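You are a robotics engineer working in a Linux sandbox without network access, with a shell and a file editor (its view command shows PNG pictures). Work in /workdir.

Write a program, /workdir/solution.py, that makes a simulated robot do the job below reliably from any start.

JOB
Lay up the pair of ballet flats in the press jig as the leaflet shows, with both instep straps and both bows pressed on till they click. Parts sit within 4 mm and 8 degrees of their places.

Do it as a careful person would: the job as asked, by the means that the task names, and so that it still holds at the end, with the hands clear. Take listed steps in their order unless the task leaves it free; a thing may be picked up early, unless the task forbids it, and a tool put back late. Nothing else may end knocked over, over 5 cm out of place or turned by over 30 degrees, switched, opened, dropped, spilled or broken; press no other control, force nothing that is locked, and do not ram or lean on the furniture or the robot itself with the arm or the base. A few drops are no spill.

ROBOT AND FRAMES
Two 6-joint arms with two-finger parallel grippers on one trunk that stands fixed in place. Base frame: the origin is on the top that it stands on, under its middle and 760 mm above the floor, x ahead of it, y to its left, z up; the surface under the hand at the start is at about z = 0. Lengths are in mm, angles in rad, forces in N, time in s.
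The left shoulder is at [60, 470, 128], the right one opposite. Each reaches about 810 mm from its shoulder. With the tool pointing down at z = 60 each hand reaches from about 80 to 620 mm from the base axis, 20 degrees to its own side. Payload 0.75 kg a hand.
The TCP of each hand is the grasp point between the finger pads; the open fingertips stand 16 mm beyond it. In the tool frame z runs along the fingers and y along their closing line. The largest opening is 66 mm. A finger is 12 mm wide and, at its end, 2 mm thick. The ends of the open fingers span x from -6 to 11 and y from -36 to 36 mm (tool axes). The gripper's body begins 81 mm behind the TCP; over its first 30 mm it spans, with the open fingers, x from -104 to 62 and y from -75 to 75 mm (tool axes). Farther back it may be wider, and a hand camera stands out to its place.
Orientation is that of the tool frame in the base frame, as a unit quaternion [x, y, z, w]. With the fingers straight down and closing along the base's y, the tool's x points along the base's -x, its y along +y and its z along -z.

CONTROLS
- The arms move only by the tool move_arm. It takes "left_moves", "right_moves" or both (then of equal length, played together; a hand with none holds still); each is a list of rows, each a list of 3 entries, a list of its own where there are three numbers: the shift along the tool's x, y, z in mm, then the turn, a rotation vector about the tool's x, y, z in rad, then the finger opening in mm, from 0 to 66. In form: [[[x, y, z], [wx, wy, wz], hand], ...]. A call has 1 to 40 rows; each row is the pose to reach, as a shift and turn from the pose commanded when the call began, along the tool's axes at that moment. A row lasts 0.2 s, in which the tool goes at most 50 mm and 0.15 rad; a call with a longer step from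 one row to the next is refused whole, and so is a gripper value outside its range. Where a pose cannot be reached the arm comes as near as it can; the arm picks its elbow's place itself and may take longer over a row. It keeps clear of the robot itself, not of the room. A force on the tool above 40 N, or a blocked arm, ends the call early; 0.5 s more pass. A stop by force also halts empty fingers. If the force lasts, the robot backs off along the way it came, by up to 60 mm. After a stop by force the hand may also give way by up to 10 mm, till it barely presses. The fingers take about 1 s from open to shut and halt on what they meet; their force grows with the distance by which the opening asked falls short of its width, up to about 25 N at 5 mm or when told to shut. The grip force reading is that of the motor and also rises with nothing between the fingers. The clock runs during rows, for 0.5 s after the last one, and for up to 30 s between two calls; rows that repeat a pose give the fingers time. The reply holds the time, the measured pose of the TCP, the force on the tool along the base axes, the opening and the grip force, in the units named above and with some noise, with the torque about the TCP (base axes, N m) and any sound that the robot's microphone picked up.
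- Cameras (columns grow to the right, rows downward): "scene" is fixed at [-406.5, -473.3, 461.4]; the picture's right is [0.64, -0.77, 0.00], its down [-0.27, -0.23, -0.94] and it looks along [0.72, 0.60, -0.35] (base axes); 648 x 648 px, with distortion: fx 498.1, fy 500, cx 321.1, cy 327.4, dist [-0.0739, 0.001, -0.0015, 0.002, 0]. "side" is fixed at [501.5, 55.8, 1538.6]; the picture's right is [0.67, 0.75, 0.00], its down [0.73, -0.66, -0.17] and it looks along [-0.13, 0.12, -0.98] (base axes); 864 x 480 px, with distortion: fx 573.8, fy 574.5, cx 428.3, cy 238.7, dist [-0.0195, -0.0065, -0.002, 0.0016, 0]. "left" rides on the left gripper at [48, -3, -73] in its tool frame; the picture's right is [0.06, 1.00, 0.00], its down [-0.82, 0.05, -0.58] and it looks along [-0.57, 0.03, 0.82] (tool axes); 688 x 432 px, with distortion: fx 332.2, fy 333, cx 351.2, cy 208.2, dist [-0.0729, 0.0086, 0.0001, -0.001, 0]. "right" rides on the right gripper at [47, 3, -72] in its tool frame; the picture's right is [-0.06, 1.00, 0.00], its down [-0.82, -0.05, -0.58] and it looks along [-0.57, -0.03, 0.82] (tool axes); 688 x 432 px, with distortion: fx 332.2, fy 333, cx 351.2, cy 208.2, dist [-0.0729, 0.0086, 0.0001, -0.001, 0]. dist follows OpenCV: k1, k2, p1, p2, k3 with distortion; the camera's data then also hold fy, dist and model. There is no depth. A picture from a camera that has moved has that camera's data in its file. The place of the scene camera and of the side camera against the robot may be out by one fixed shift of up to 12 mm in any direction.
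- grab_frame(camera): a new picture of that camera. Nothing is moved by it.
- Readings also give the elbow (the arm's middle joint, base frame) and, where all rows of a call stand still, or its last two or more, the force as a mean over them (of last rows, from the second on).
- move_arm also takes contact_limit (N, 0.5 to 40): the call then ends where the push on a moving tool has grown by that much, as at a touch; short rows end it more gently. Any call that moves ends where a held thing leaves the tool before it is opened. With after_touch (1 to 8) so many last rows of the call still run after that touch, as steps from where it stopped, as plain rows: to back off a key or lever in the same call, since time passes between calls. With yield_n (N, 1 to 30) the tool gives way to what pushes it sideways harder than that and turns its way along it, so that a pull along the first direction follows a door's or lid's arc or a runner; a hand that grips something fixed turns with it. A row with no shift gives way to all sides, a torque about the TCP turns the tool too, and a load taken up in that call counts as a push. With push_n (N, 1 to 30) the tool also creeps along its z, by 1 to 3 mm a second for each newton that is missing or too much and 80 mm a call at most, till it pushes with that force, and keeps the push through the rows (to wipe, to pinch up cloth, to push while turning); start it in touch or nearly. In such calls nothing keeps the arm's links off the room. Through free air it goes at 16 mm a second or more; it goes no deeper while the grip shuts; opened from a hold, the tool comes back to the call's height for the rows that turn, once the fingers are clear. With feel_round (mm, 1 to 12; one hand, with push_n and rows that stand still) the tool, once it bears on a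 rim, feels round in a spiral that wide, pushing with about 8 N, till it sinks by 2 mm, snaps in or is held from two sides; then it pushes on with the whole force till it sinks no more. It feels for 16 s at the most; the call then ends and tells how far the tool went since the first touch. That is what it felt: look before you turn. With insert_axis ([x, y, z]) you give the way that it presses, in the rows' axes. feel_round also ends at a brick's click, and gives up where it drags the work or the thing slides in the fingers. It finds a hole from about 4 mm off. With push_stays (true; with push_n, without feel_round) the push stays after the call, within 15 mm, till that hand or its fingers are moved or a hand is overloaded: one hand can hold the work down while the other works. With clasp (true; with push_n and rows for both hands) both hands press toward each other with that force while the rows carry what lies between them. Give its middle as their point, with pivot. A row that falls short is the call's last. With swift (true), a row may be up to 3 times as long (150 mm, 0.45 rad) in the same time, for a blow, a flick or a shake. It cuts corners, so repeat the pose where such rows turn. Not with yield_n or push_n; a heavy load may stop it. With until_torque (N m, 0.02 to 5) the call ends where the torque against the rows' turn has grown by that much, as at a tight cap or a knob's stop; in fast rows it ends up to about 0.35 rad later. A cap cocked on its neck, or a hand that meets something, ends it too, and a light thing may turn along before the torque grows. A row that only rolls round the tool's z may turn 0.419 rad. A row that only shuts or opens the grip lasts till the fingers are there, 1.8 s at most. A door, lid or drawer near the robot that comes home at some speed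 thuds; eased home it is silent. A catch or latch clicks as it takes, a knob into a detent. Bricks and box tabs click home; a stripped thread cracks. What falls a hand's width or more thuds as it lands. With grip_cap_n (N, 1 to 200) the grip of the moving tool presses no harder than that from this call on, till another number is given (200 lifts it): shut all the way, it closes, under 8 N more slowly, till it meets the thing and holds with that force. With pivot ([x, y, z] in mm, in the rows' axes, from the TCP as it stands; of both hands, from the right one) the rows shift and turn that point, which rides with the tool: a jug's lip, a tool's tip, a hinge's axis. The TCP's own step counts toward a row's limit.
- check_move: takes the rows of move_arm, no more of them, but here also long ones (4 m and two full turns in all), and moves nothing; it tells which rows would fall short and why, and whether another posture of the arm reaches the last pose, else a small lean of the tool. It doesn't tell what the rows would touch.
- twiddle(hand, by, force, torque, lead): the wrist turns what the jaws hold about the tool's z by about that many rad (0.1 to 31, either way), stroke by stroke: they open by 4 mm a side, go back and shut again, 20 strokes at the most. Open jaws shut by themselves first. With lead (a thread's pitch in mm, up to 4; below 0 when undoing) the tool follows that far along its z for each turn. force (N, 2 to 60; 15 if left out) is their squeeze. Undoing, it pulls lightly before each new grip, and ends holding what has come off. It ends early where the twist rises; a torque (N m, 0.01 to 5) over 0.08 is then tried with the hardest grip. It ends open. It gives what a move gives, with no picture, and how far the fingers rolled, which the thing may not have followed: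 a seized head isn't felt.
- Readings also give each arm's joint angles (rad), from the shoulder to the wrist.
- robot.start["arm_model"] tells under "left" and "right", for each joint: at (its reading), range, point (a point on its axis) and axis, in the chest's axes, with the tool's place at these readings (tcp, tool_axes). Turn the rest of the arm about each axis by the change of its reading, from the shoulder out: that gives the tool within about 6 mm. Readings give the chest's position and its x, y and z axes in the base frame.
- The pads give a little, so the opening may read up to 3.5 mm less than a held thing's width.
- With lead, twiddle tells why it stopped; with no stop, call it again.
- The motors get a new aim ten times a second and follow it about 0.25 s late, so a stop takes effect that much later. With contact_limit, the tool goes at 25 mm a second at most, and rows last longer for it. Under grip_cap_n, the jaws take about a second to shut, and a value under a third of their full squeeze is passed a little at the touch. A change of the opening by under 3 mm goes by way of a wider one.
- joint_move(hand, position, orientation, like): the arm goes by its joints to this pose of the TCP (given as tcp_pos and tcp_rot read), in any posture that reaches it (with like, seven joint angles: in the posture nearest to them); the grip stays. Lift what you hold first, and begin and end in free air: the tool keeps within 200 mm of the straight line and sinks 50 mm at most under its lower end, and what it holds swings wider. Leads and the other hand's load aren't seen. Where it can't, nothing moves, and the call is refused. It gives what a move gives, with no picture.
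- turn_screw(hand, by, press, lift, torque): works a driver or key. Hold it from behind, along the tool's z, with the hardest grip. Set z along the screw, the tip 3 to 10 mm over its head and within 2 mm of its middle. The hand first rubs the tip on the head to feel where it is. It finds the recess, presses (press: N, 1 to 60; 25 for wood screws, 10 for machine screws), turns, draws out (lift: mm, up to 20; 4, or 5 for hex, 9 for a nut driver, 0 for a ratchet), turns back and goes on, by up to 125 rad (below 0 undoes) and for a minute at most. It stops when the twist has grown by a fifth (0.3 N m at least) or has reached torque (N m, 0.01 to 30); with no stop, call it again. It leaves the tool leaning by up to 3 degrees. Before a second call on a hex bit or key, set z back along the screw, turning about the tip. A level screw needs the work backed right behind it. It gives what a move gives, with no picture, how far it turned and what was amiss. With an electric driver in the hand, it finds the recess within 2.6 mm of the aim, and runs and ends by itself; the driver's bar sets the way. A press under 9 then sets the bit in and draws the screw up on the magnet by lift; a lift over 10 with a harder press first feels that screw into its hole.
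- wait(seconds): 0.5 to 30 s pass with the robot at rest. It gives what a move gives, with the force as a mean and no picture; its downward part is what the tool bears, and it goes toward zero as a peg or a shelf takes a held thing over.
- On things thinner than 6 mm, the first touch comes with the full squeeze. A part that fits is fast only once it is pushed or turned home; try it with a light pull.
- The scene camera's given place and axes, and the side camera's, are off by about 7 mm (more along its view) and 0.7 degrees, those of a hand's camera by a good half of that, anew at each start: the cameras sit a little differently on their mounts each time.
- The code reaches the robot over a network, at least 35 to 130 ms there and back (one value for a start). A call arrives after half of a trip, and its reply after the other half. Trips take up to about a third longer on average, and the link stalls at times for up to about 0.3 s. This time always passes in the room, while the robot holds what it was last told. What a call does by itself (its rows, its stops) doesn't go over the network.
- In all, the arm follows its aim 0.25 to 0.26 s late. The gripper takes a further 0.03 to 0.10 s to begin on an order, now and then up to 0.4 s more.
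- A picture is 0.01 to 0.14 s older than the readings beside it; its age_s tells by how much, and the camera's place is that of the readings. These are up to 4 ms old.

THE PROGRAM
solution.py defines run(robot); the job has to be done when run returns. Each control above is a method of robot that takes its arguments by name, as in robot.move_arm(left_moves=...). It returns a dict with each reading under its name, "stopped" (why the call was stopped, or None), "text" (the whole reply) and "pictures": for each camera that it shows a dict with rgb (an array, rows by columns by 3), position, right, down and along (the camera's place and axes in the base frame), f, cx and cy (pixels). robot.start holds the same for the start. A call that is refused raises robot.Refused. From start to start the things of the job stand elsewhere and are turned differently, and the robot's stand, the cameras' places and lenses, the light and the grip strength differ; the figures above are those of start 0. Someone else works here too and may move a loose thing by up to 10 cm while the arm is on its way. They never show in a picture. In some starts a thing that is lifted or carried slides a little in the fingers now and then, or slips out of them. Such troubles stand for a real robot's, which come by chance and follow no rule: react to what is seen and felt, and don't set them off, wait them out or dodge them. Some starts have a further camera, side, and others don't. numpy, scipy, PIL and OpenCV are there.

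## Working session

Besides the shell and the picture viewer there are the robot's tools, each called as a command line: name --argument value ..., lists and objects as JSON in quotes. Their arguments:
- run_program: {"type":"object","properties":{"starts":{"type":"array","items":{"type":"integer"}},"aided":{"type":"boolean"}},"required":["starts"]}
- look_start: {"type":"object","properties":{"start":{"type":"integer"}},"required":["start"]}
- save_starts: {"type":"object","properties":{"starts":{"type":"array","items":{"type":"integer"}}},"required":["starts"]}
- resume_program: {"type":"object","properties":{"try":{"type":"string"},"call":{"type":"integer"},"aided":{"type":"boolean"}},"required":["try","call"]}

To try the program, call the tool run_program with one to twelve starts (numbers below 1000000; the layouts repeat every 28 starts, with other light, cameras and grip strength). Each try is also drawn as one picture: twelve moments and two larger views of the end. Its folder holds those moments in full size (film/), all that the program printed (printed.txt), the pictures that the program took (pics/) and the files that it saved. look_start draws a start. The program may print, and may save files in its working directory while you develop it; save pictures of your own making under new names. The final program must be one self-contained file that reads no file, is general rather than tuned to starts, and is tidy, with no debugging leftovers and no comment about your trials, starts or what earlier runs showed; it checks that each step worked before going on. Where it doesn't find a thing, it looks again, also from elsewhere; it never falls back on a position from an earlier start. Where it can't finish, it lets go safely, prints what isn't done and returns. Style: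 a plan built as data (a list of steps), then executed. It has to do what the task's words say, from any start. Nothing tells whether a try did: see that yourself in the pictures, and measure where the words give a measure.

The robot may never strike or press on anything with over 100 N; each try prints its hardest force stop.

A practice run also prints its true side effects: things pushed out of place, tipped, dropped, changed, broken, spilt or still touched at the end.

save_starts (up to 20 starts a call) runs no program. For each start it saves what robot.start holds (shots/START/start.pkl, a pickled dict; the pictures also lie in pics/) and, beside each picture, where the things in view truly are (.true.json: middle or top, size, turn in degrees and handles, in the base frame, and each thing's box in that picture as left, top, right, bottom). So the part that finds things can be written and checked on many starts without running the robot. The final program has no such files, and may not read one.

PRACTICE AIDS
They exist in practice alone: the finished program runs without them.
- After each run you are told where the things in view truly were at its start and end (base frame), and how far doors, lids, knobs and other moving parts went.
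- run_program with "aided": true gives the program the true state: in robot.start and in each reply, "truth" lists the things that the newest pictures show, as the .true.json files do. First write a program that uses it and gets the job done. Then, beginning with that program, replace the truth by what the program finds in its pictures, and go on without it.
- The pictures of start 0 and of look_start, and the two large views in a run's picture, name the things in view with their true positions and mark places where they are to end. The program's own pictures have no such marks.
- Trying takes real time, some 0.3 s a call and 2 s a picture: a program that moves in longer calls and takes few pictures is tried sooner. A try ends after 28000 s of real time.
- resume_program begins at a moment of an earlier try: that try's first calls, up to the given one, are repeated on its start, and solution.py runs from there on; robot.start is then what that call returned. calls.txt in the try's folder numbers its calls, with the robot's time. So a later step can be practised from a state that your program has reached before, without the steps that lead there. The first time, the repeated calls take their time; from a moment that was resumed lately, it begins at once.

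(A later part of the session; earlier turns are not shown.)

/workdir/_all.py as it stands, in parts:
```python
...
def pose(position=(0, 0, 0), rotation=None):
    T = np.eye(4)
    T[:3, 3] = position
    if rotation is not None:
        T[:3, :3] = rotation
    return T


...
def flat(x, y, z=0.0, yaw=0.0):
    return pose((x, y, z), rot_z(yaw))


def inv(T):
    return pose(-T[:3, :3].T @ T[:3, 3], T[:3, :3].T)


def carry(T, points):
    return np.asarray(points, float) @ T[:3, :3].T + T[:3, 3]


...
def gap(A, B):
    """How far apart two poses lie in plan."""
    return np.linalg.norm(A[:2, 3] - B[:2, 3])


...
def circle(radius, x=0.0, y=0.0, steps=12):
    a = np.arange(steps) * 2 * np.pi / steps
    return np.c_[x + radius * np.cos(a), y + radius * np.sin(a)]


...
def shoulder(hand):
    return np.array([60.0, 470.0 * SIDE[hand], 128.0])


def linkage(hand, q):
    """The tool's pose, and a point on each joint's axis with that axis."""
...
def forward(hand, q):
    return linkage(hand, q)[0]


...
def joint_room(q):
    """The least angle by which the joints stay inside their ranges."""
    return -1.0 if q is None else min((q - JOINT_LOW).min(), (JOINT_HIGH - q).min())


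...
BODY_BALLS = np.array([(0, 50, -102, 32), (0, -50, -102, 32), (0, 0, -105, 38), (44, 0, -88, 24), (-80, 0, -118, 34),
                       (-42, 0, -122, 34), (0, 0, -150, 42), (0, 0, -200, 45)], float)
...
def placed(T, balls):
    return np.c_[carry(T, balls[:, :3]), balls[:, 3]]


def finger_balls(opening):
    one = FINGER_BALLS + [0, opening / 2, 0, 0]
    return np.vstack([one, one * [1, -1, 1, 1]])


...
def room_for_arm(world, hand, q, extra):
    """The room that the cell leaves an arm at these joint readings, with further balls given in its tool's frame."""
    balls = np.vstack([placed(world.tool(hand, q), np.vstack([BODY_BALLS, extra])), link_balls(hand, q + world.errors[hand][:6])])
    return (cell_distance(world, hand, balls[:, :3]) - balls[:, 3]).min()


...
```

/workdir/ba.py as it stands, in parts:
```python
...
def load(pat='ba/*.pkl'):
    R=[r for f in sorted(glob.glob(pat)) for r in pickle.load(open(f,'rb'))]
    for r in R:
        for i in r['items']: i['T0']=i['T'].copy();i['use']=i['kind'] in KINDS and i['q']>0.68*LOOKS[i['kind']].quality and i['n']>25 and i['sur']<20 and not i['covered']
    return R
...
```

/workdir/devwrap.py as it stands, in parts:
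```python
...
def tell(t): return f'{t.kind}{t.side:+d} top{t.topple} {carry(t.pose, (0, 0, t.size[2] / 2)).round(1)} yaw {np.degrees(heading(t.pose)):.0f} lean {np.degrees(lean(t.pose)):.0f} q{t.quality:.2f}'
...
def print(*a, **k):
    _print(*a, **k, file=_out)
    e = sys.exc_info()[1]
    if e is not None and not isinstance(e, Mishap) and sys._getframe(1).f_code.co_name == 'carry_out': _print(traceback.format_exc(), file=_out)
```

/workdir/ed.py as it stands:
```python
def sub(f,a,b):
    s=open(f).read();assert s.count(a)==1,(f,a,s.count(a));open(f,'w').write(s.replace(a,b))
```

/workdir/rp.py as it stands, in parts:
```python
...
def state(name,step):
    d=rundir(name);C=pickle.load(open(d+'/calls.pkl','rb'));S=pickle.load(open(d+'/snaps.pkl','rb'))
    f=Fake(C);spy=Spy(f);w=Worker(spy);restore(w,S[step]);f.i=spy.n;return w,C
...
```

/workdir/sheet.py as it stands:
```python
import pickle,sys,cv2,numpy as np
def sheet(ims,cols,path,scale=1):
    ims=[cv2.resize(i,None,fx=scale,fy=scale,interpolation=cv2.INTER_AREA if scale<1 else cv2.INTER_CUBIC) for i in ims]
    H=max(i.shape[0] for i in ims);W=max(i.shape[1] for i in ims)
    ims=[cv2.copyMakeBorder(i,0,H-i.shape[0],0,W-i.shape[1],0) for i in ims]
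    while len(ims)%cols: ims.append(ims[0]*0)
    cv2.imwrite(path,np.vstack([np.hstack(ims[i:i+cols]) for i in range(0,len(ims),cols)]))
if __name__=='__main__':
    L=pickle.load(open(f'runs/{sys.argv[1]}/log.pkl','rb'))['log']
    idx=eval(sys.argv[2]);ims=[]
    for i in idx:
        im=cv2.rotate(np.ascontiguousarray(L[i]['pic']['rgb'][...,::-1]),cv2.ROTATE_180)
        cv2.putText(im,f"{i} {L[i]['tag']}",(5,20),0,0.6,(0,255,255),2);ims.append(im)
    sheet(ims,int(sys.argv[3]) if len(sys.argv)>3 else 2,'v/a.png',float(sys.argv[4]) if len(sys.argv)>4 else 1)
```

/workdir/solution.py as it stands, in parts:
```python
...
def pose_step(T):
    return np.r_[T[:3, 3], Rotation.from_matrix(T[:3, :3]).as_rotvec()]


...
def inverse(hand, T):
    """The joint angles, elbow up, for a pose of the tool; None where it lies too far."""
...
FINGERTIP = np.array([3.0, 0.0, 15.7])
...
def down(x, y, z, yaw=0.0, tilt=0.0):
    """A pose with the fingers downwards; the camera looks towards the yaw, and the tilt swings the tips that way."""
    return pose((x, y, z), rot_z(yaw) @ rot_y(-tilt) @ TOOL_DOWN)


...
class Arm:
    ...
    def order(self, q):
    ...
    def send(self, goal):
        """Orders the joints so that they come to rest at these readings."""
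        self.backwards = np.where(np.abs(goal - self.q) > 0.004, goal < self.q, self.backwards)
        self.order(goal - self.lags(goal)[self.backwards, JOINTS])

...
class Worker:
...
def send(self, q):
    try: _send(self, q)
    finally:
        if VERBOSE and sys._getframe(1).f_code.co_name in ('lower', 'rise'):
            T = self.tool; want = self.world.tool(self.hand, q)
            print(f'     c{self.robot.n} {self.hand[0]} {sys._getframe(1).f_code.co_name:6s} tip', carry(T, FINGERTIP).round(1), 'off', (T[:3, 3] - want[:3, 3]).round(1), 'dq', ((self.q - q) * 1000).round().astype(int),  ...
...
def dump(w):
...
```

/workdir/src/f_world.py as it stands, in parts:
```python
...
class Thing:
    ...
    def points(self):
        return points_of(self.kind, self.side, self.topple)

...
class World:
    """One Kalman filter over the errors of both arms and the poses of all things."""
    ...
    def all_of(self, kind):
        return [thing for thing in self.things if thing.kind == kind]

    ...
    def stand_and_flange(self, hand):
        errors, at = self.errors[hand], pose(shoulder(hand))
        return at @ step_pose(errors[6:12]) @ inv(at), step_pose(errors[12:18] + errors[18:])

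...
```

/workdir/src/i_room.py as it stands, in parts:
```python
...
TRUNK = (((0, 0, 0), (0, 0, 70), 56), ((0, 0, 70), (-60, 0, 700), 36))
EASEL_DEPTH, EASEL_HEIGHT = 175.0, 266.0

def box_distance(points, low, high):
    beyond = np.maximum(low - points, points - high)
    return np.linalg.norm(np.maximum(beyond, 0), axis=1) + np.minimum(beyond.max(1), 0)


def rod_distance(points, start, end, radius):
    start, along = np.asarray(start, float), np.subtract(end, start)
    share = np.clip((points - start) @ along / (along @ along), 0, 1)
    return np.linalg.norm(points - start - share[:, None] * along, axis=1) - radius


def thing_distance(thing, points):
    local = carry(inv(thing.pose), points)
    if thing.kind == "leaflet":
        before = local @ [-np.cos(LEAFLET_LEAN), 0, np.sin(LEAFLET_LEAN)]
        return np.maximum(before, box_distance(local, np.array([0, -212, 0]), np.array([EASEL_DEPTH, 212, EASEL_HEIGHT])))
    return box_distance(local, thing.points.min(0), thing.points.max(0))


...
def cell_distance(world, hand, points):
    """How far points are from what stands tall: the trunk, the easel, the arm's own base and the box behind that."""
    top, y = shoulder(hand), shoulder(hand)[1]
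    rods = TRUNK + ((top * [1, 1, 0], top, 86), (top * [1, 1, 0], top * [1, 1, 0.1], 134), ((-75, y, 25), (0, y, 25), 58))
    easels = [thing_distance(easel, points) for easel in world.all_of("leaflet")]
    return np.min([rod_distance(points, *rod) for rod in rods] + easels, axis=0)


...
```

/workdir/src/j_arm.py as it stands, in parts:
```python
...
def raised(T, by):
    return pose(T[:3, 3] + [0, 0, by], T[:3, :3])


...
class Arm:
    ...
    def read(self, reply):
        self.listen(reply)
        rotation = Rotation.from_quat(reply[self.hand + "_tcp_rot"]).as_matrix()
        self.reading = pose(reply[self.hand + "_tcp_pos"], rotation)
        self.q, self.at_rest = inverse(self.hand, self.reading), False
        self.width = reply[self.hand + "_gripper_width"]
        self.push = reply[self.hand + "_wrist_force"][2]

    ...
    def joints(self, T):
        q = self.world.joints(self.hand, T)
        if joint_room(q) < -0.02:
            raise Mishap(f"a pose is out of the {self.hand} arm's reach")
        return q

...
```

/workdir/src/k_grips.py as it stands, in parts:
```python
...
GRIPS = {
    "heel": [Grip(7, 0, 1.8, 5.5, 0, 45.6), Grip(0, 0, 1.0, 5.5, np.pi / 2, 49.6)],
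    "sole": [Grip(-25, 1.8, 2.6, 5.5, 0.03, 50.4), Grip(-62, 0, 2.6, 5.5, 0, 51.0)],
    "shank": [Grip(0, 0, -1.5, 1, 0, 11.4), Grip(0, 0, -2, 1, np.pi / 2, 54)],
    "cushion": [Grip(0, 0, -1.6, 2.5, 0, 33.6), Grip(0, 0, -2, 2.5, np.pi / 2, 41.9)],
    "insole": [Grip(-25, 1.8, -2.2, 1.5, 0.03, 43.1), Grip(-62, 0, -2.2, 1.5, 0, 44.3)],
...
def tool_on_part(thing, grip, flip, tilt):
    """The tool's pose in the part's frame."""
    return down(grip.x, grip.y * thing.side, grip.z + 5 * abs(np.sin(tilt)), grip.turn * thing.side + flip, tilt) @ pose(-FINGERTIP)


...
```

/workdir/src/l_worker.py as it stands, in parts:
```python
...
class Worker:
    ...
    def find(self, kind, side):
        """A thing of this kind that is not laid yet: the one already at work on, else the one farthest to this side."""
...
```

View /workdir/runs/025_start90/film.png

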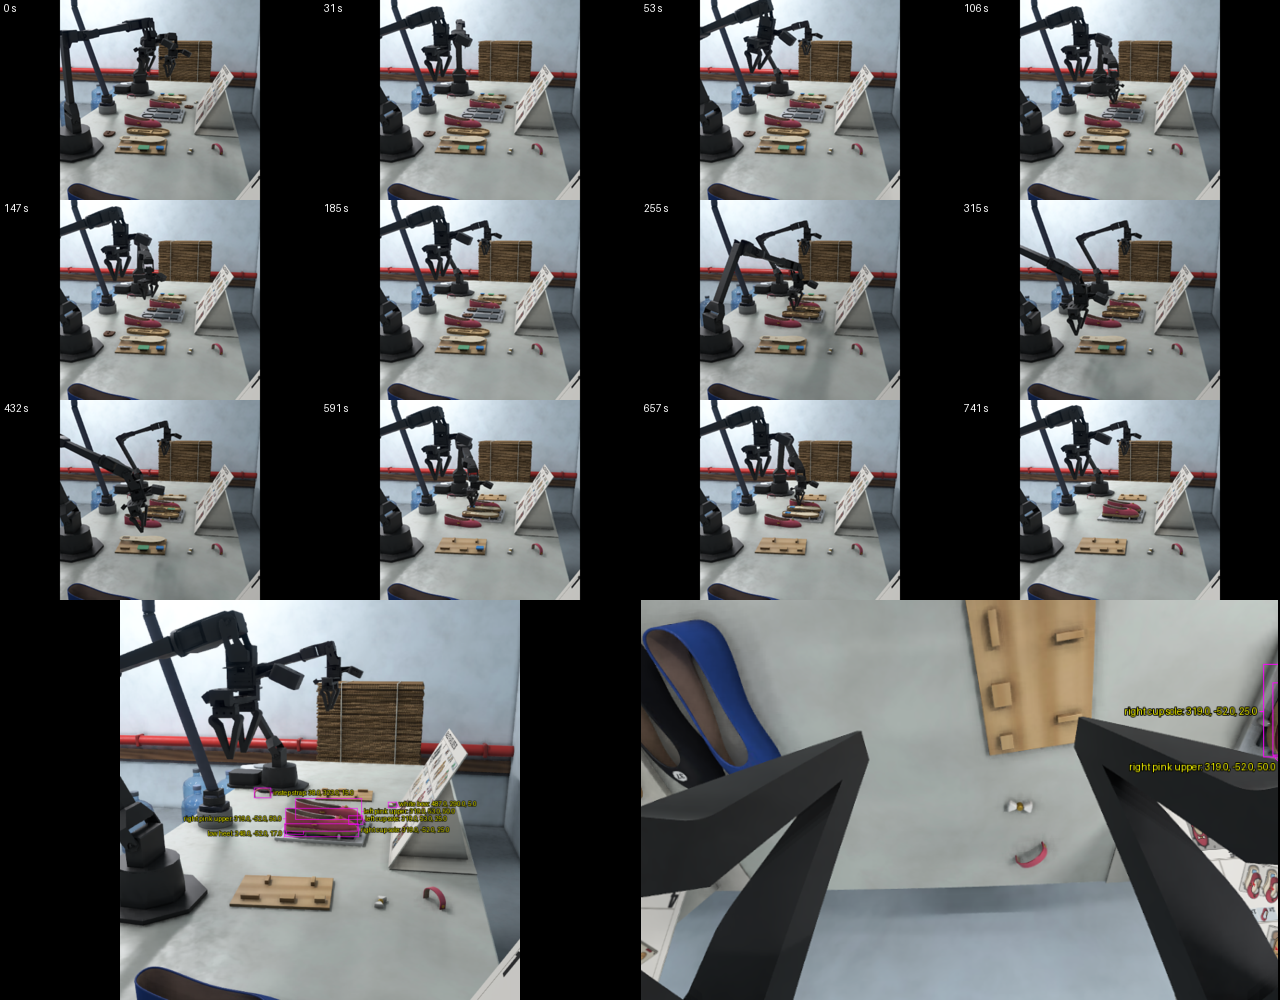

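```bash
cd /workdir && cat > t25.py <<'E'
from rp import *
for run,step,kind in (('025_start93',('sole',1),'sole'),('025_start90',('strap',1),'strap'),('025_start89',('sole',1),'sole')):
    w,C=state(run,step);t=w.find(kind,1);arm=w.arms['left']
    if '89' in run: t.pose=flat(44.5,606.4,0,np.radians(83))
    print(run,tell(t),'stand',w.world.errors['left'][:12])
    for g in GRIPS[kind]:
        for flip in (0,np.pi):
            row=[]
            for tilt in np.radians([-45,-36,-26,-16,0,16,26,36,45]):
                T=t.pose@tool_on_part(t,g,flip,tilt);q=w.world.joints('left',T);a=w.world.joints('left',raised(T,40))
                if q is None: row.append('none');continue
                f=finger_balls(min(g.width+g.gape,66))
                row.append(f"{min(joint_room(q),joint_room(a)):.2f}/{room_for_arm(w.world,'left',q,f):.0f}/{room_for_arm(w.world,'left',a,f):.0f}")
            print('  ',g.x,round(g.turn,1),round(flip),*row)
E
python3 t25.py; python3 - <<'E'
import cv2,json,numpy as np
im=cv2.imread('/workdir/start0/pics/000_scene.png');print(open('/workdir/start0/pics/000_scene.json').read()[:600])
E
```

```text
025_start93 sole+1 top() [200.1 350.4   6.8] yaw 19 lean 0 q0.83 stand [ 0.02 -0.    0.   -0.06 -0.01 -0.01 -1.74 -2.39 -1.13  0.    0.   -0.  ]
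   -25 0.0 0 0.60/6/10 0.54/4/10 0.47/1/10 0.41/-2/9 0.32/-11/7 0.27/-19/-0 0.26/-24/-6 0.26/-29/-8 0.28/-33/-13
   -25 0.0 3 0.27/-34/-16 0.25/-31/-11 0.25/-26/-7 0.26/-22/-2 0.31/-14/4 0.39/-5/8 0.38/-1/10 0.26/2/10 0.18/4/10
   -62 0 0 0.51/-12/-2 0.45/-13/-2 0.40/-15/-2 0.35/-18/-3 0.29/-23/-5 0.27/-27/-7 0.28/-29/-9 0.30/-31/-11 0.25/-33/-13
   -62 0 3 0.33/-34/-15 0.30/-32/-13 0.28/-30/-10 0.26/-28/-9 0.28/-24/-6 0.34/-19/-4 0.38/-16/-3 0.30/-14/-2 0.20/-13/-2
025_start90 strap+1 top() [ 46.4 319.7  14.8] yaw -68 lean 0 q0.94 stand [-0.01 -0.01  0.    0.04 -0.01 -0.01  8.82 -0.6  -0.33 -0.01  0.01  0.  ]
   0 0 0 0.66/4/8 0.61/3/8 0.52/3/7 0.42/2/7 0.27/-8/6 0.12/-32/-14 0.04/-47/-27 -0.02/-61/-46 -0.04/-72/-61
   0 0 3 -0.06/-89/-67 -0.03/-79/-52 0.03/-64/-50 0.11/-48/-44 0.25/-33/-20 0.17/-2/7 0.09/3/7 0.04/3/8 0.01/4/8
   0 1.6 0 0.20/-39/-31 0.19/-34/-29 0.20/-33/-24 0.22/-27/-16 0.29/-10/1 0.39/-0/13 0.31/2/14 0.20/4/14 0.13/5/14
   0 1.6 3 0.59/5/14 0.53/5/14 0.46/4/14 0.39/2/13 0.29/-6/4 0.22/-25/-13 0.19/-32/-21 0.18/-34/-28 0.19/-37/-30
025_start89 sole+1 top() [ 44.5 606.4   6.6] yaw 83 lean 0 q0.82 stand [-0.02  0.    0.    0.08  0.01  0.03  2.89  3.51 -0.76 -0.   -0.    0.  ]
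   -25 0.0 0 0.57/-26/-20 0.49/-26/-21 0.40/-26/-21 0.30/-27/-22 0.15/-38/-33 0.01/-63/-58 -0.07/-79/-69 -0.12/-95/-76 -0.13/-109/-83
   -25 0.0 3 -0.12/-107/-87 -0.12/-98/-88 -0.08/-88/-82 -0.01/-89/-82 0.13/-79/-57 0.04/-42/-22 -0.01/-26/-21 -0.04/-26/-21 -0.06/-26/-20
   -62 0 0 0.43/-64/-56 0.36/-64/-56 0.27/-64/-57 0.19/-65/-57 0.06/-68/-62 -0.03/-78/-78 -0.06/-89/-81 -0.06/-99/-94 -0.02/-105/-97
   -62 0 3 -0.01/-111/-95 -0.05/-101/-97 -0.06/-93/-85 -0.04/-87/-71 0.05/-85/-61 0.10/-69/-57 0.02/-64/-57 -0.02/-64/-56 -0.05/-64/-56
{"position": [-406.5, -473.3, 461.4], "right": [0.6407, -0.7678, 0.0], "down": [-0.272, -0.227, -0.9352], "along": [0.718, 0.5992, -0.3542], "f": 498.1, "cx": 321.1, "cy": 327.4, "fy": 500.0, "dist": [-0.0739, 0.001, -0.0015, 0.002, 0], "model": "radial", "age_s": 0.062}
```

```bash
cd /workdir && ls runs/025_start90/ runs/025_start90/pics | head -30; python3 - <<'E'
import cv2,numpy as np,glob
im=cv2.imread(sorted(glob.glob('/workdir/runs/025_start90/film/*.png'))[7]);print(im.shape)
a=cv2.resize(((im[250:648,0:300]/255.)**.5*255).astype(np.uint8),None,fx=2.4,fy=2.4,interpolation=cv2.INTER_CUBIC)
cv2.imwrite('/workdir/v/a.png',a)
E
```

```text
runs/025_start90/:
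calls.pkl
calls.txt
film
film.png
log.txt
o021.jpg
o022.jpg
o023.jpg
o024.jpg
o025.jpg
o026.jpg
o027.jpg
o028.jpg
o029.jpg
o030.jpg
o031.jpg
o032.jpg
o033.jpg
o034.jpg
o035.jpg
o036.jpg
o037.jpg
o038.jpg
o039.jpg
o040.jpg
o041.jpg
o042.jpg
o043.jpg
o044.jpg
(400, 640, 3)
```

View /workdir/v/a.png

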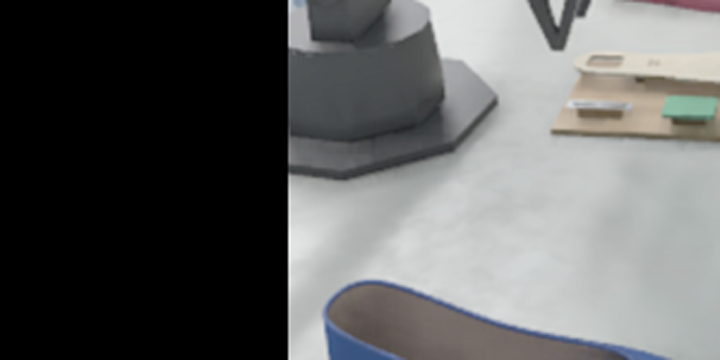

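```bash
cd /workdir && ls shots | head -30 | tr '\n' ' '; cat > t26.py <<'E'
import cv2,json,numpy as np,glob,sys
def proj(J,P):
    R=np.array([J['right'],J['down'],J['along']]);X=(P-np.array(J['position']))@R.T
    K=np.array([[J['f'],0,J['cx']],[0,J['fy'],J['cy']],[0,0,1]])
    return cv2.projectPoints(X,np.zeros(3),np.zeros(3),K,np.array(J['dist'],float))[0][:,0]
out=[]
for f,y,k in (('start0/pics/000_scene',-470,3),('start0/pics/000_scene',470,5),('start0/pics/000_side',-470,5),('start0/pics/000_side',470,5)):
    g=f.replace('start0','shots/0') if glob.glob(f.replace('start0','shots/0')+'.png') else f
    im=cv2.imread(g+'.png');J=json.load(open(g+'.json'))
    c=proj(J,np.array([[60.,y,50]]))[0];h=300/k
    M=np.array([[k,0,-(c[0]-h)*k],[0,k,-(c[1]-h*0.75)*k]])
    a=cv2.warpAffine(((im/255.)**.5*255).astype(np.uint8),M,(600,450),flags=cv2.INTER_CUBIC)
    t=np.linspace(0,6.283,40)
    for r,z,col in ((115,10,(0,255,0)),(75,10,(0,255,255)),(75,72,(0,0,255)),(50,128,(255,0,255))):
        for u in proj(J,np.c_[60+r*np.cos(t),y+r*np.sin(t),0*t+z]):
            v=M@[*u,1];cv2.circle(a,(int(v[0]),int(v[1])),1,col,-1)
    out.append(a)
cv2.imwrite('v/a.png',np.vstack([np.hstack(out[:2]),np.hstack(out[2:])]))
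E
python3 t26.py
```

```text
0 1 10 11 12 13 14 15 16 17 18 19 2 20 21 22 23 24 25 26 27 3 4 5 6 7 8 9 
```

View /workdir/v/a.png

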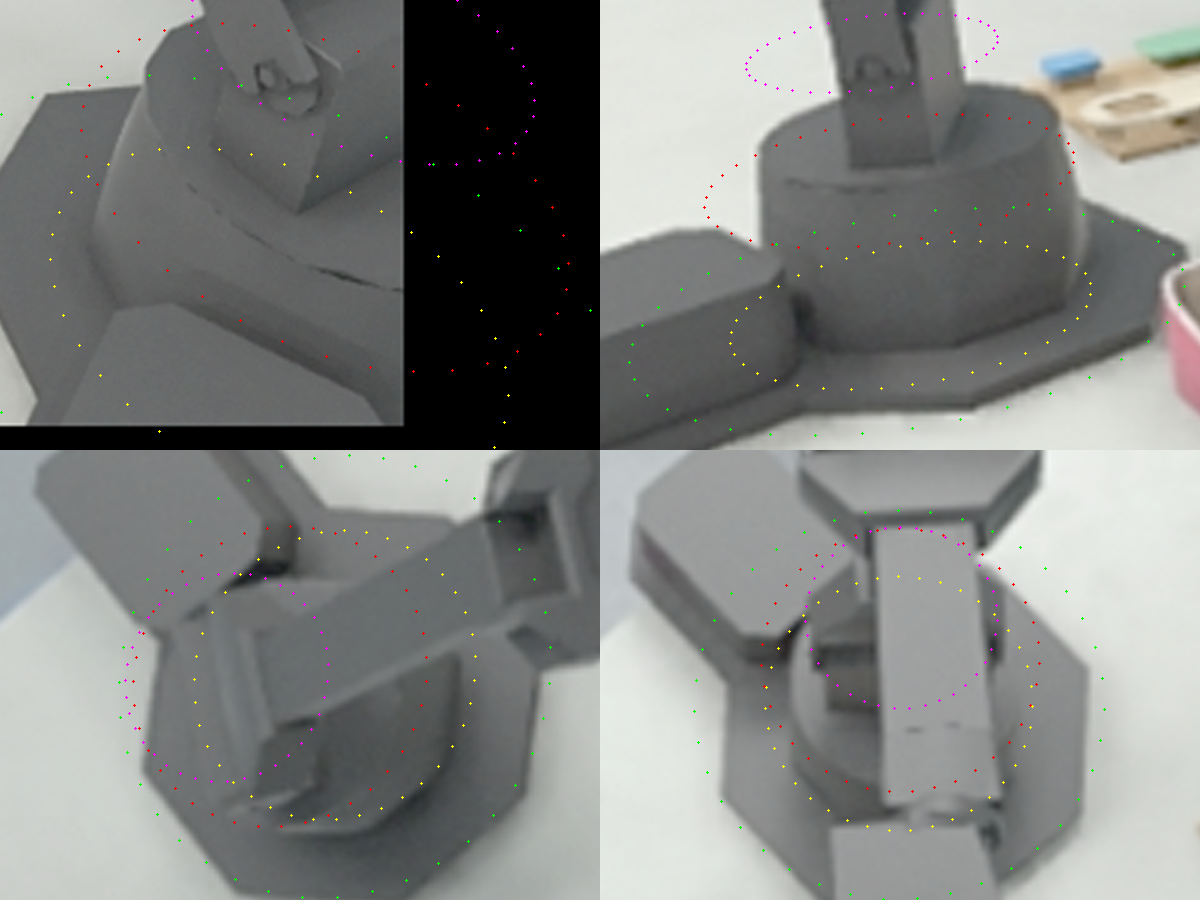

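```bash
cd /workdir && python3 - <<'E'
from ed import sub
f='src/i_room.py'
sub(f,'''def thing_distance(thing, points):''','''def drum_distance(points, radius, height):
    return box_distance(np.c_[np.linalg.norm(points[:, :2], axis=1), points[:, 2]], -1e3, np.array([radius, height]))


def thing_distance(thing, points):''')
sub(f,'''    """How far points are from what stands tall: the trunk, the easel, the arm's own base and the box behind that."""
    top, y = shoulder(hand), shoulder(hand)[1]
    rods = TRUNK + ((top * [1, 1, 0], top, 86), (top * [1, 1, 0], top * [1, 1, 0.1], 134), ((-75, y, 25), (0, y, 25), 58))
    easels = [thing_distance(easel, points) for easel in world.all_of("leaflet")]
    return np.min([rod_distance(points, *rod) for rod in rods] + easels, axis=0)
''','''    """How far points are from what is fixed: the trunk, the easel, the arm's own base and the box behind that."""
    local = carry(inv(world.stand_and_flange(hand)[0]), points) - shoulder(hand) * [1, 1, 0]
    base = [drum_distance(local, *drum) for drum in BASE_DRUMS] + [box_distance(local, *BASE_BOX)]
    easels = [thing_distance(easel, points) for easel in world.all_of("leaflet")]
    return np.min([rod_distance(points, *rod) for rod in TRUNK] + base + easels, axis=0)
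''')
sub(f,'''EASEL_DEPTH, EASEL_HEIGHT''','''BASE_DRUMS, BASE_BOX = ((111, 11), (72, 82), (45, 165)), np.array([(-195, -55, 0), (-60, 55, 62)])
EASEL_DEPTH, EASEL_HEIGHT''') if False else None
s=open(f).read()
s=s.replace('''EASEL_DEPTH, EASEL_HEIGHT = ''','''BASE_DRUMS, BASE_BOX = ((111, 11), (72, 82), (45, 165)), np.array([(-195, -55, 0), (-60, 55, 62)])
EASEL_DEPTH, EASEL_HEIGHT = ''')
open(f,'w').write(s)
E
cat > t27.py <<'E'
from rp import *
D=np.load('ref.npz');w=World()
def room(x):
    h='left' if x[12] else 'right';return room_for_arm(w,h,x[:6],finger_balls(50))
A=D['A'];R=np.unique(D['R'].round(2),axis=0)
ra=np.array([room(x) for x in A[::2]]);print('accepted',np.sort(ra)[:40].round())
for x in R[::2]:
    h='left' if x[12] else 'right';T=forward(h,x[:6]);print(round(room(x)),x[:6],T[:3,3].round(),'r',round(gap(T,pose(shoulder(h)))),'dq',np.abs(x[:6]-x[6:12]).max().round(1))
E
python3 t27.py
```

```text
accepted [-7. -7. -6. -6. -6. -4. -4. -4. -4. -4.  1.  2.  2.  2.  2.  2.  2.  2.  2.  2.  2.  3.  4.  4.  4.  4.  5.  5.  5.  5.  6.  6.  6.  6.  7.  7.  8.  9.  9. 12.]
127 [-0.59  0.02  2.51  2.15  0.6  -2.54] [431. 605.  82.] r 394 dq 3.9
28 [ 0.02 -0.61  2.58  0.08  1.38  0.13] [ 172. -452.   97.] r 113 dq 0.8
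155 [ 0.14  0.34  1.89 -0.52  1.97  2.74] [ 305. -528.  129.] r 251 dq 2.1
128 [ 0.15  0.38  1.95 -0.49  1.89  2.81] [ 294. -525.  100.] r 241 dq 2.1
40 [ 0.54 -0.4   2.61 -0.26  1.04 -0.89] [ 221. -425.   55.] r 167 dq 0.5
40 [ 0.54 -0.4   2.61 -0.26  1.04 -0.89] [ 221. -425.   55.] r 167 dq 0.3
40 [ 0.54 -0.4   2.61 -0.26  1.04 -0.89] [ 221. -425.   55.] r 167 dq 0.5
161 [ 0.63  0.02  2.04  0.71  1.9  -2.52] [154. 249. 190.] r 240 dq 4.1
119 [ 0.63  0.37  2.07  0.63  1.79 -2.7 ] [161. 254.  89.] r 239 dq 3.6
157 [ 0.64  0.11  2.08  0.7   1.79 -2.59] [157. 241. 149.] r 249 dq 4.2
157 [ 0.64  0.11  2.08  0.7   1.79 -2.59] [157. 241. 149.] r 249 dq 4.1
139 [ 0.64  0.16  2.14  0.68  1.7  -2.65] [153. 246. 117.] r 243 dq 4.2
149 [ 0.66  0.38  1.97  0.67  1.85 -2.63] [173. 232. 105.] r 264 dq 3.4
41 [ 0.67 -0.32  2.58 -0.38  1.13  2.44] [ 221. -428.   57.] r 167 dq 0.1
40 [ 0.67 -0.31  2.58 -0.38  1.13  2.44] [ 221. -428.   56.] r 166 dq 0.3
40 [ 0.67 -0.31  2.58 -0.38  1.13  2.44] [ 221. -428.   56.] r 166 dq 0.2
37 [ 0.7  -0.29  2.58 -0.37  1.13 -0.67] [ 217. -423.   52.] r 164 dq 0.3
37 [ 0.7  -0.29  2.58 -0.37  1.13 -0.67] [ 217. -423.   52.] r 164 dq 0.3
37 [ 0.7  -0.29  2.58 -0.37  1.13 -0.67] [ 217. -423.   52.] r 164 dq 0.2
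208 [1.04 0.44 1.1  0.09 1.62 0.99] [286. -49. 184.] r 478 dq 3.8
206 [ 1.06  0.82  0.47 -0.15  1.7  -2.14] [368.  20. 177.] r 579 dq 1.2
35 [ 1.41 -0.44  2.69 -0.04  0.85 -1.97] [ 93. 305.  37.] r 168 dq 0.1
35 [ 1.41 -0.44  2.69 -0.04  0.85 -1.97] [ 93. 305.  37.] r 168 dq 0.1
109 [ 1.48 -0.11  2.33 -0.74  1.59  2.39] [210. 310. 136.] r 219 dq 1.8
103 [ 1.48 -0.02  2.37 -0.75  1.51  2.47] [211. 310. 106.] r 220 dq 1.9
91 [ 1.48  0.08  2.4  -0.76  1.4   2.56] [211. 307.  71.] r 222 dq 1.9
46 [ 1.48  0.32  1.73 -0.27  2.    2.81] [132. 213. 139.] r 267 dq 2.2
44 [ 1.48  0.37  1.78 -0.26  1.91  2.83] [132. 216. 106.] r 264 dq 2.3
42 [ 1.48  0.43  1.81 -0.26  1.82  2.86] [133. 216.  74.] r 265 dq 2.3
51 [ 1.49  0.31  1.88 -0.25  1.88  2.85] [126. 239. 107.] r 241 dq 2.2
47 [ 1.49  0.38  1.9  -0.25  1.79  2.87] [127. 236.  74.] r 243 dq 2.2
47 [ 1.49  0.38  1.9  -0.25  1.79  2.87] [127. 236.  74.] r 243 dq 2.3
-63 [1.73 0.38 1.19 0.03 1.62 0.04] [-18. -20. 185.] r 457 dq 1.8
-66 [ 1.73  0.39  1.15  0.03  1.6  -0.04] [-20.   8. 192.] r 469 dq 1.8
-66 [ 1.73  0.39  1.16  0.03  1.59 -0.04] [-20.   7. 189.] r 469 dq 1.8
-65 [1.73 0.39 1.18 0.03 1.62 0.03] [-19. -17. 184.] r 460 dq 0.8
-70 [ 1.73  0.44  1.11  0.01  1.66 -0.05] [-16.   8. 181.] r 468 dq 0.7
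-68 [1.74 0.39 1.17 0.03 1.62 0.04] [-24. -16. 187.] r 461 dq 1.8
-76 [ 1.75  0.44  1.11 -0.04  1.6  -0.02] [-18.   4. 181.] r 480 dq 1.7
-80 [ 1.76  0.43  1.09 -0.03  1.59  0.03] [-25.   8. 192.] r 485 dq 1.7
-78 [ 1.76  0.44  1.09 -0.03  1.59  0.03] [-25.   8. 187.] r 486 dq 1.7
-78 [ 1.76  0.44  1.11 -0.04  1.61 -0.02] [-22.   1. 181.] r 478 dq 1.2
-78 [ 1.76  0.44  1.12 -0.04  1.6  -0.02] [-22.   1. 178.] r 478 dq 1.7
-77 [ 1.76  0.44  1.14 -0.05  1.61  0.01] [-19.   5. 172.] r 472 dq 1.7
-76 [ 1.76  0.45  1.07 -0.03  1.61  0.03] [-26.   8. 188.] r 486 dq 1.7
61 [ 1.79  0.16  2.11 -0.53  1.69  2.6 ] [113. 245. 106.] r 231 dq 2.0
61 [ 1.79  0.16  2.11 -0.53  1.69  2.6 ] [113. 245. 106.] r 231 dq 2.1
61 [ 1.79  0.24  2.14 -0.53  1.6   2.66] [113. 246.  73.] r 231 dq 2.1
90 [ 2.07 -0.19  2.41 -0.78  1.55  2.35] [108. 264. 137.] r 212 dq 1.7
73 [ 2.07  0.02  2.49 -0.81  1.35  2.54] [107. 262.  70.] r 213 dq 1.9
102 [ 2.13 -0.01  2.22 -0.76  1.6   2.36] [ 67. 222. 137.] r 248 dq 1.8
109 [ 2.14  0.05  2.28 -0.75  1.52  2.45] [ 67. 229. 105.] r 241 dq 1.8
97 [ 2.14  0.14  2.31 -0.77  1.42  2.53] [ 67. 226.  72.] r 244 dq 1.9
118 [ 2.2  -0.01  2.23 -0.7   1.64  2.41] [ 51. 239. 134.] r 231 dq 1.8
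117 [ 2.21  0.05  2.28 -0.7   1.55  2.49] [ 50. 241. 104.] r 229 dq 1.9
102 [ 2.21  0.14  2.31 -0.7   1.45  2.57] [ 49. 241.  70.] r 230 dq 2.0
```

```bash
cd /workdir && (cat $(ls src/*.py | sort); cat <<'E'

import pickle
def run(robot):
    w = Worker(robot); arm = w.arms['right']; d = np.random.default_rng(0); out = []
    arm.send(inverse('right', down(260, -470, 300)))
    home = inverse('right', down(300, -520, 130))
    arm.send(home)
    n = 0
    while n < 170:
        r, b = d.uniform(105, 200), d.uniform(-0.9, 0.1)
        yaw, tilt = d.uniform(-np.pi, np.pi), np.radians(d.choice([0, 0, 16, -16, 26, -26, 36, -36, 45, -45]))
        T = down(60 + r * np.cos(b), -470 + r * np.sin(b), 22, yaw, tilt) @ pose(-FINGERTIP)
        q = inverse('right', T)
        if joint_room(q) < 0.03 or room_for_arm(w.world, 'right', q, finger_balls(66)) < 8: continue
        n += 1
        step = pose_step(inv(arm.reading) @ T)
        try: text = robot.check_move(right_moves=[[step[:3].tolist(), step[3:].tolist(), 66]])['text']
        except robot.Refused as e: text = 'REFUSED ' + str(e)
        res = 'ok'
        try:
            back = inverse('right', down(60 + 240 * np.cos(b), -470 + 240 * np.sin(b), 110, yaw, 0)); back[5] = q[5]
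            arm.order(back)
            try: arm.order(q)
            except Refusal: res = 'refused'
            arm.order(back)
        except Refusal: res += ' back refused'
        except Mishap as m: res = str(m)
        out.append((q, r, b, yaw, tilt, text, res))
        pickle.dump(out, open('base.pkl', 'wb'))
E
) > solution.py
```

```text
(no output)
```

run_program --starts '[0]' --aided true

```text
start 0: the program ran to its end; ended at 680 s after 672 calls; force stops 10, the hardest at 61 N; side effects: hs upper blue tipped; hs upper blue was pushed out of place; picture: runs/026_start0/film.png
truly, at the start (base frame, mm): low heel middle [551.0, 501.0, 7.0], turned -50.0 degrees; left cup sole middle [294.0, 385.0, 7.0], turned -98.0 degrees; steel shank middle [382.0, 634.0, 17.0], turned -101.0 degrees; forefoot cushion middle [311.0, 648.0, 17.0], turned -101.0 degrees; left insole middle [304.0, 568.0, 17.0], turned -101.0 degrees; gel heel pad middle [250.0, 659.0, 18.0], turned -101.0 degrees; left pink upper middle [87.0, 245.0, 22.0], turned 167.0 degrees; low heel middle [318.0, -318.0, 7.0], turned 100.0 degrees; right cup sole middle [300.0, -53.0, 7.0], turned -89.0 degrees; steel shank middle [240.0, -230.0, 17.0], turned -90.0 degrees; forefoot cushion middle [313.0, -230.0, 17.0], turned -90.0 degrees; right insole middle [295.0, -150.0, 17.0], turned -90.0 degrees; gel heel pad middle [375.0, -230.0, 18.0], turned -90.0 degrees; right pink upper middle [287.0, 38.0, 22.0], turned -85.0 degrees; instep strap middle [471.0, 765.0, 15.0], turned 164.0 degrees; white bow middle [515.0, 594.0, 5.0], turned -63.0 degrees
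truly, at the end (base frame, mm): low heel middle [551.0, 501.0, 7.0], turned -50.0 degrees; left cup sole middle [294.0, 385.0, 7.0], turned -98.0 degrees; steel shank middle [382.0, 634.0, 17.0], turned -101.0 degrees; forefoot cushion middle [311.0, 648.0, 17.0], turned -101.0 degrees; left insole middle [304.0, 568.0, 17.0], turned -101.0 degrees; gel heel pad middle [250.0, 659.0, 18.0], turned -101.0 degrees; left pink upper middle [87.0, 245.0, 22.0], turned 167.0 degrees; low heel middle [318.0, -318.0, 7.0], turned 100.0 degrees; right cup sole middle [300.0, -53.0, 7.0], turned -89.0 degrees; steel shank middle [240.0, -230.0, 17.0], turned -90.0 degrees; forefoot cushion middle [313.0, -230.0, 17.0], turned -90.0 degrees; right insole middle [295.0, -150.0, 17.0], turned -90.0 degrees; gel heel pad middle [375.0, -230.0, 18.0], turned -90.0 degrees; right pink upper middle [287.0, 38.0, 22.0], turned -85.0 degrees; instep strap middle [471.0, 765.0, 15.0], turned 164.0 degrees; white bow middle [515.0, 594.0, 5.0], turned -63.0 degrees
```

```bash
cd /workdir && cat > t28.py <<'E'
from rp import *
D=pickle.load(open('runs/026_start0/base.pkl','rb'));w=World()
print(collections.Counter(re.sub(r'[\d.]+','#',d[5])[:330] for d in D).most_common(6))
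rows=[]
for q,r,b,yaw,tilt,text,res in D:
    T=forward('right',q);_,P,_=linkage('right',q);s=shoulder('right')
    rows.append((round(gap(pose(P[3]),pose(s))),round(r),round(room_for_arm(w,'right',q,finger_balls(66))),round(np.degrees(tilt)),q[1:].round(2),res[:22],'short' in text and 'none' not in text))
for x in sorted(rows,key=lambda x:x[0])[:110]: print(*x)
E
python3 t28.py
```

```text
[('every row is in reach', 87), ('right hand would fall short: row # (row #: joint # at its end (# is at the shoulder); short by # mm and # rad; another posture of the arm reaches the last pose)', 21), ("right hand would fall short: row # (row #: the arm would meet the robot's body; short by # mm and # rad; no clear posture reaches the last pose from here; it does with the tool turned by [#, #, #] rad about the base axes)", 13), ("right hand would fall short: row # (row #: the arm would meet the robot's body; short by # mm and # rad; no clear posture reaches the last pose from here; it does with the tool turned by [-#, #, #] rad about the base axes)", 12), ("right hand would fall short: row # (row #: the arm would meet the robot's body; short by # mm and # rad; no clear posture reaches the last pose from here)", 12), ("right hand would fall short: row # (row #: the arm would meet the robot's body; short by # mm and # rad; no clear posture reaches the last pose from here; it does with the tool turned by [-#, #, -#] rad about the base axes)", 8)]
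103 146 13 16 [-0.69  2.85 -0.29  0.82  1.07] refused True
114 163 17 26 [-0.58  2.86  0.61  0.84 -1.72] refused True
116 154 14 -16 [-0.62  2.83  0.34  0.83  1.83] refused True
117 194 21 36 [-0.47  2.88 -0.94  0.77  1.99] refused False
125 170 29 16 [-0.58  2.8   0.29  0.74 -0.98] refused False
130 177 12 36 [-0.41  2.85 -0.83  0.92  2.19] refused True
131 128 14 0 [-0.57  2.77  0.    0.95 -0.32] refused True
131 128 17 0 [-0.57  2.77  0.    0.95  0.21] refused True
136 183 26 -26 [-0.46  2.8  -0.64  0.8  -1.34] refused True
136 185 13 -36 [-0.36  2.83 -0.85  0.89 -0.92] refused True
138 135 15 0 [-0.54  2.75  0.    0.93 -0.48] refused True
140 196 18 -16 [-0.5   2.76 -0.23  0.65 -2.44] ok False
140 186 18 36 [-0.36  2.82 -0.85  0.9   2.2 ] refused True
142 192 17 -36 [-0.34  2.81 -0.86  0.88 -0.92] refused True
145 143 24 0 [-0.51  2.73  0.    0.92 -0.37] refused True
145 178 40 16 [-0.48  2.74 -0.36  0.78  1.33] refused True
146 161 11 -26 [-0.41  2.77  0.56  0.95  1.03] refused True
148 146 23 0 [-0.49  2.72  0.    0.91  0.48] refused True
148 150 14 0 [-0.49  2.72  0.    0.91 -2.03] refused True
152 154 22 0 [-0.48  2.71  0.    0.91 -2.31] refused True
153 155 25 0 [-0.47  2.71  0.    0.91 -2.4 ] refused True
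153 151 17 0 [-0.47  2.71  0.    0.91  0.94] refused True
156 180 19 36 [-0.3   2.77 -0.77  0.97  2.3 ] refused True
156 154 18 0 [-0.46  2.7   0.    0.9  -1.01] refused True
156 159 27 0 [-0.46  2.7   0.    0.9  -2.37] refused True
156 158 18 0 [-0.46  2.7   0.    0.9   2.6 ] refused True
157 160 17 0 [-0.45  2.69  0.    0.9  -2.63] ok False
159 156 38 0 [-0.44  2.69  0.    0.9  -0.2 ] ok False
160 160 18 0 [-0.44  2.69  0.    0.9  -1.43] refused True
164 166 30 0 [-0.43  2.68  0.    0.89  2.24] refused True
165 136 11 16 [-0.39  2.69 -0.25  1.04  2.41] refused True
165 188 43 -16 [-0.39  2.69 -0.38  0.82 -1.53] ok False
167 187 37 26 [-0.34  2.7  -0.6   0.89  2.02] a move was stopped (st False
167 168 27 0 [-0.41  2.67  0.    0.89  1.94] refused True
168 169 27 0 [-0.41  2.66  0.    0.89 -1.89] refused True
169 171 30 0 [-0.4   2.66  0.    0.89 -2.  ] ok False
169 182 32 -26 [-0.32  2.7   0.58  0.92  1.04] refused True
169 168 27 0 [-0.4   2.66  0.    0.89 -1.14] refused True
170 169 26 0 [-0.4   2.66  0.    0.89 -1.4 ] refused True
170 168 31 0 [-0.4   2.66  0.    0.88  0.94] refused True
171 173 38 0 [-0.4   2.65  0.    0.88 -2.49] ok True
172 175 28 0 [-0.39  2.65  0.    0.88  2.67] ok False
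172 181 21 -36 [-0.23  2.72  0.73  1.    0.75] refused True
172 172 28 0 [-0.39  2.65  0.    0.88  1.55] refused False
172 186 42 16 [-0.37  2.67 -0.37  0.85  1.72] ok False
172 170 46 0 [-0.39  2.65  0.    0.88 -0.44] ok False
173 175 41 0 [-0.39  2.65  0.    0.88 -2.48] ok True
174 176 38 0 [-0.38  2.65  0.    0.88  2.21] ok False
174 112 12 -16 [-0.35  2.66  0.    1.11  0.01] refused True
176 122 11 -16 [-0.35  2.66  0.13  1.09  0.35] refused True
176 177 41 0 [-0.38  2.64  0.    0.88  2.25] ok False
176 141 9 -26 [-0.29  2.68 -0.41  1.08 -0.67] refused True
177 177 32 0 [-0.37  2.64  0.    0.88 -1.56] ok False
178 118 11 -16 [-0.34  2.65 -0.07  1.1  -0.18] refused False
178 179 36 0 [-0.37  2.63  0.    0.88  1.89] refused False
179 145 12 16 [-0.34  2.64 -0.23  1.05  2.48] refused True
179 191 21 45 [-0.12  2.72 -0.86  1.07  2.55] refused True
179 176 55 0 [-0.37  2.63  0.    0.88 -0.34] ok False
181 183 44 0 [-0.36  2.63  0.    0.87 -2.55] a move was stopped (st False
181 179 40 0 [-0.36  2.63  0.    0.87 -1.03] ok False
182 181 41 0 [-0.35  2.62  0.    0.87  1.02] ok False
183 185 46 0 [-0.35  2.62  0.    0.87  2.2 ] ok False
185 182 52 0 [-0.34  2.61  0.    0.87 -0.65] ok True
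185 188 33 0 [-0.34  2.61  0.    0.87  2.83] ok False
185 183 49 0 [-0.34  2.61  0.    0.87  0.78] ok False
185 139 10 -26 [-0.26  2.65 -0.37  1.1  -0.6 ] refused True
186 181 36 16 [-0.32  2.62 -0.34  0.93  2.02] ok False
186 151 16 16 [-0.32  2.62 -0.23  1.04  2.49] refused True
186 169 23 -36 [-0.18  2.67  0.63  1.07  0.65] refused True
187 184 56 0 [-0.34  2.61  0.    0.87  0.57] ok False
188 149 16 16 [-0.31  2.62  0.2   1.06 -2.57] refused True
188 188 42 0 [-0.33  2.6   0.    0.87  1.52] a move was stopped (st False
190 187 62 0 [-0.32  2.6   0.    0.87 -0.09] ok False
190 188 64 0 [-0.32  2.6   0.    0.87 -0.24] ok False
190 187 63 0 [-0.32  2.6   0.    0.87 -0.23] ok False
190 192 50 0 [-0.32  2.6   0.    0.87 -2.58] ok True
191 192 46 0 [-0.32  2.59  0.    0.87  1.76] ok True
191 183 38 16 [-0.3   2.61 -0.33  0.94  2.07] ok False
192 195 35 0 [-0.32  2.59  0.    0.87 -2.95] ok True
192 160 21 16 [-0.29  2.6   0.24  1.03 -2.45] refused True
192 151 12 -36 [-0.16  2.65 -0.53  1.13 -0.55] refused True
192 189 64 0 [-0.32  2.59  0.    0.87  0.15] ok False
192 164 21 -26 [-0.24  2.63  0.45  1.04  0.74] refused True
193 195 50 0 [-0.31  2.59  0.    0.87  1.93] a move was stopped (st True
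194 148 11 -36 [-0.15  2.65  0.51  1.14  0.53] refused True
195 109 10 26 [-0.24  2.61  0.12  1.21 -2.94] refused True
197 165 24 -16 [-0.27  2.59  0.25  1.01  0.72] refused True
200 118 9 36 [-0.15  2.62  0.35  1.23 -2.77] refused True
200 198 71 0 [-0.29  2.57  0.    0.86 -0.48] ok False
201 193 43 36 [-0.15  2.62  0.68  1.05 -2.42] ok True
202 161 27 16 [-0.25  2.57  0.19  1.06 -2.62] refused True
202 199 73 0 [-0.28  2.56  0.    0.86 -0.03] a move was stopped (st False
202 122 10 -26 [-0.21  2.6   0.21  1.17  0.33] refused True
203 144 26 -16 [-0.25  2.57  0.08  1.09  0.2 ] ok False
206 150 11 -45 [-0.03  2.63 -0.58  1.21 -0.41] refused True
207 113 10 -26 [-0.19  2.58 -0.09  1.2  -0.14] refused True
208 140 10 36 [-0.13  2.6   0.42  1.21 -2.69] refused True
210 119 10 -26 [-0.18  2.57 -0.12  1.19 -0.19] refused True
210 184 38 -26 [-0.18  2.57  0.46  1.03  0.77] ok False
211 150 36 -16 [-0.22  2.55  0.05  1.09  0.13] ok False
212 200 53 -16 [-0.22  2.54  0.33  0.94  1.01] ok False
212 160 37 16 [-0.22  2.54 -0.1   1.09  2.86] ok False
212 142 12 26 [-0.18  2.56  0.26  1.17 -2.73] refused True
213 179 38 -16 [-0.21  2.54  0.25  1.02  0.71] ok False
213 120 11 -26 [-0.17  2.56 -0.1   1.2  -0.15] refused True
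213 112 10 36 [-0.11  2.58 -0.26  1.27  2.87] refused True
215 170 27 -26 [-0.16  2.55 -0.39  1.09 -0.63] ok False
216 177 38 -16 [-0.2   2.53 -0.23  1.03 -0.63] ok False
216 183 38 26 [-0.17  2.55 -0.43  1.07  2.42] ok False
216 133 13 26 [-0.17  2.55  0.15  1.2  -2.9 ] refused True
```

```bash
cd /workdir && cat > t28.py <<'E'
from rp import *
D=pickle.load(open('runs/026_start0/base.pkl','rb'));w=World();s=shoulder('right')
for k,(q,r,b,yaw,tilt,text,res) in enumerate(D):
    if res.startswith('a move') or 'back' in res: print(k,round(r),round(b,2),q.round(2),res[-40:])
X=[(q,res.startswith('refused'),'meet' in text) for q,r,b,yaw,tilt,text,res in D if not res.startswith('a move')]
y=np.array([x[1] for x in X]);print(y.mean(),len(y))
P=[np.vstack([placed(forward('right',q),np.vstack([BODY_BALLS,finger_balls(66)]))]) for q,_,_ in X]
P=np.array(P);L=P[...,:3]-s*[1,1,0];rad=P[...,3]
best=[]
for name,sl in (('body',slice(0,8)),('fing',slice(8,None)),('all',slice(None))):
  out=[]
  for h in range(0,260,15):
    for R in range(0,140,15):
        d=np.array([(drum_distance(l,R,h)-a)[sl].min() for l,a in zip(L,rad)])
        o=np.argsort(d);err=[(~y[o][:k]).sum()+y[o][k:].sum() for k in range(len(y))];k=np.argmin(err);out.append((err[k],R,h,round(d[o][k])))
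  print(name,sorted(out)[:6])
# single points of the tool
out=[]
Ts=[forward('right',q) for q,_,_ in X]
for z in range(-200,20,20):
  for x in range(-80,61,20):
    for yy in (0,25,50,75):
        l=np.array([carry(T,[(x,yy,z),(x,-yy,z)]) for T in Ts])-s*[1,1,0]
        for h in (0,40,80,128,200):
            d=np.hypot(np.hypot(l[...,0],l[...,1]),np.maximum(l[...,2]-h,0)).min(1)
            o=np.argsort(d);c=np.cumsum(~y[o])+y.sum()-np.cumsum(y[o]);k=np.argmin(c);out.append((c[k],x,yy,z,h,round(d[o][k])))
print(sorted(out)[:10])
E
python3 t28.py | sed 's/np.int64//g'
```

```text
5 161 -0.56 [-0.6  -0.18  2.51  0.03  1.09  0.07]  commanded pose is now the measured one)
10 195 -0.53 [-0.55 -0.31  2.59  0.    0.87  1.93]  commanded pose is now the measured one)
18 189 -0.67 [-1.31 -0.09  2.57  0.61  1.09  0.64]  commanded pose is now the measured one)
20 183 -0.48 [-0.48 -0.36  2.63  0.    0.87 -2.55]  commanded pose is now the measured one)
22 189 -0.39 [-0.59  0.01  2.35  0.18  1.21  0.29]  commanded pose is now the measured one)
23 176 -0.04 [-0.75  0.05  2.52  0.59  1.22  0.44]  commanded pose is now the measured one)
34 199 -0.12 [-0.12 -0.28  2.56  0.    0.86 -0.03]  commanded pose is now the measured one)
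40 187 -0.2 [ 0.31 -0.34  2.7  -0.6   0.89  2.02]  commanded pose is now the measured one)
81 188 0.04 [ 0.03 -0.33  2.6   0.    0.87  1.52]  commanded pose is now the measured one)
82 190 0.06 [ 0.32  0.27  2.17 -0.23  1.46 -0.21]  commanded pose is now the measured one)
0.475 160
body [((22), 105, 105, 15), ((24), 90, 90, 34), ((24), 120, 120, -6), ((25), 120, 105, 7), ((25), 120, 135, -14), ((25), 135, 135, -26)]
fing [((8), 90, 75, 26), ((9), 0, 60, 116), ((9), 30, 60, 88), ((9), 45, 75, 71), ((9), 60, 75, 56), ((9), 75, 75, 41)]
all [((9), 90, 75, 26), ((10), 75, 75, 41), ((10), 120, 90, -4), ((10), 135, 90, -19), ((10), 135, 105, -19), ((11), 0, 45, 116)]
[((8), 0, 25, -40, 40, 157), ((8), 0, 25, -40, 80, 155), ((8), 0, 25, -40, 128, 155), ((8), 0, 25, -40, 200, 155), ((11), 0, 25, -60, 0, 176), ((11), 0, 25, -60, 40, 159), ((11), 0, 25, -60, 80, 155), ((11), 0, 25, -60, 128, 154), ((11), 0, 25, -60, 200, 154), ((11), 0, 25, -40, 0, 169)]
```

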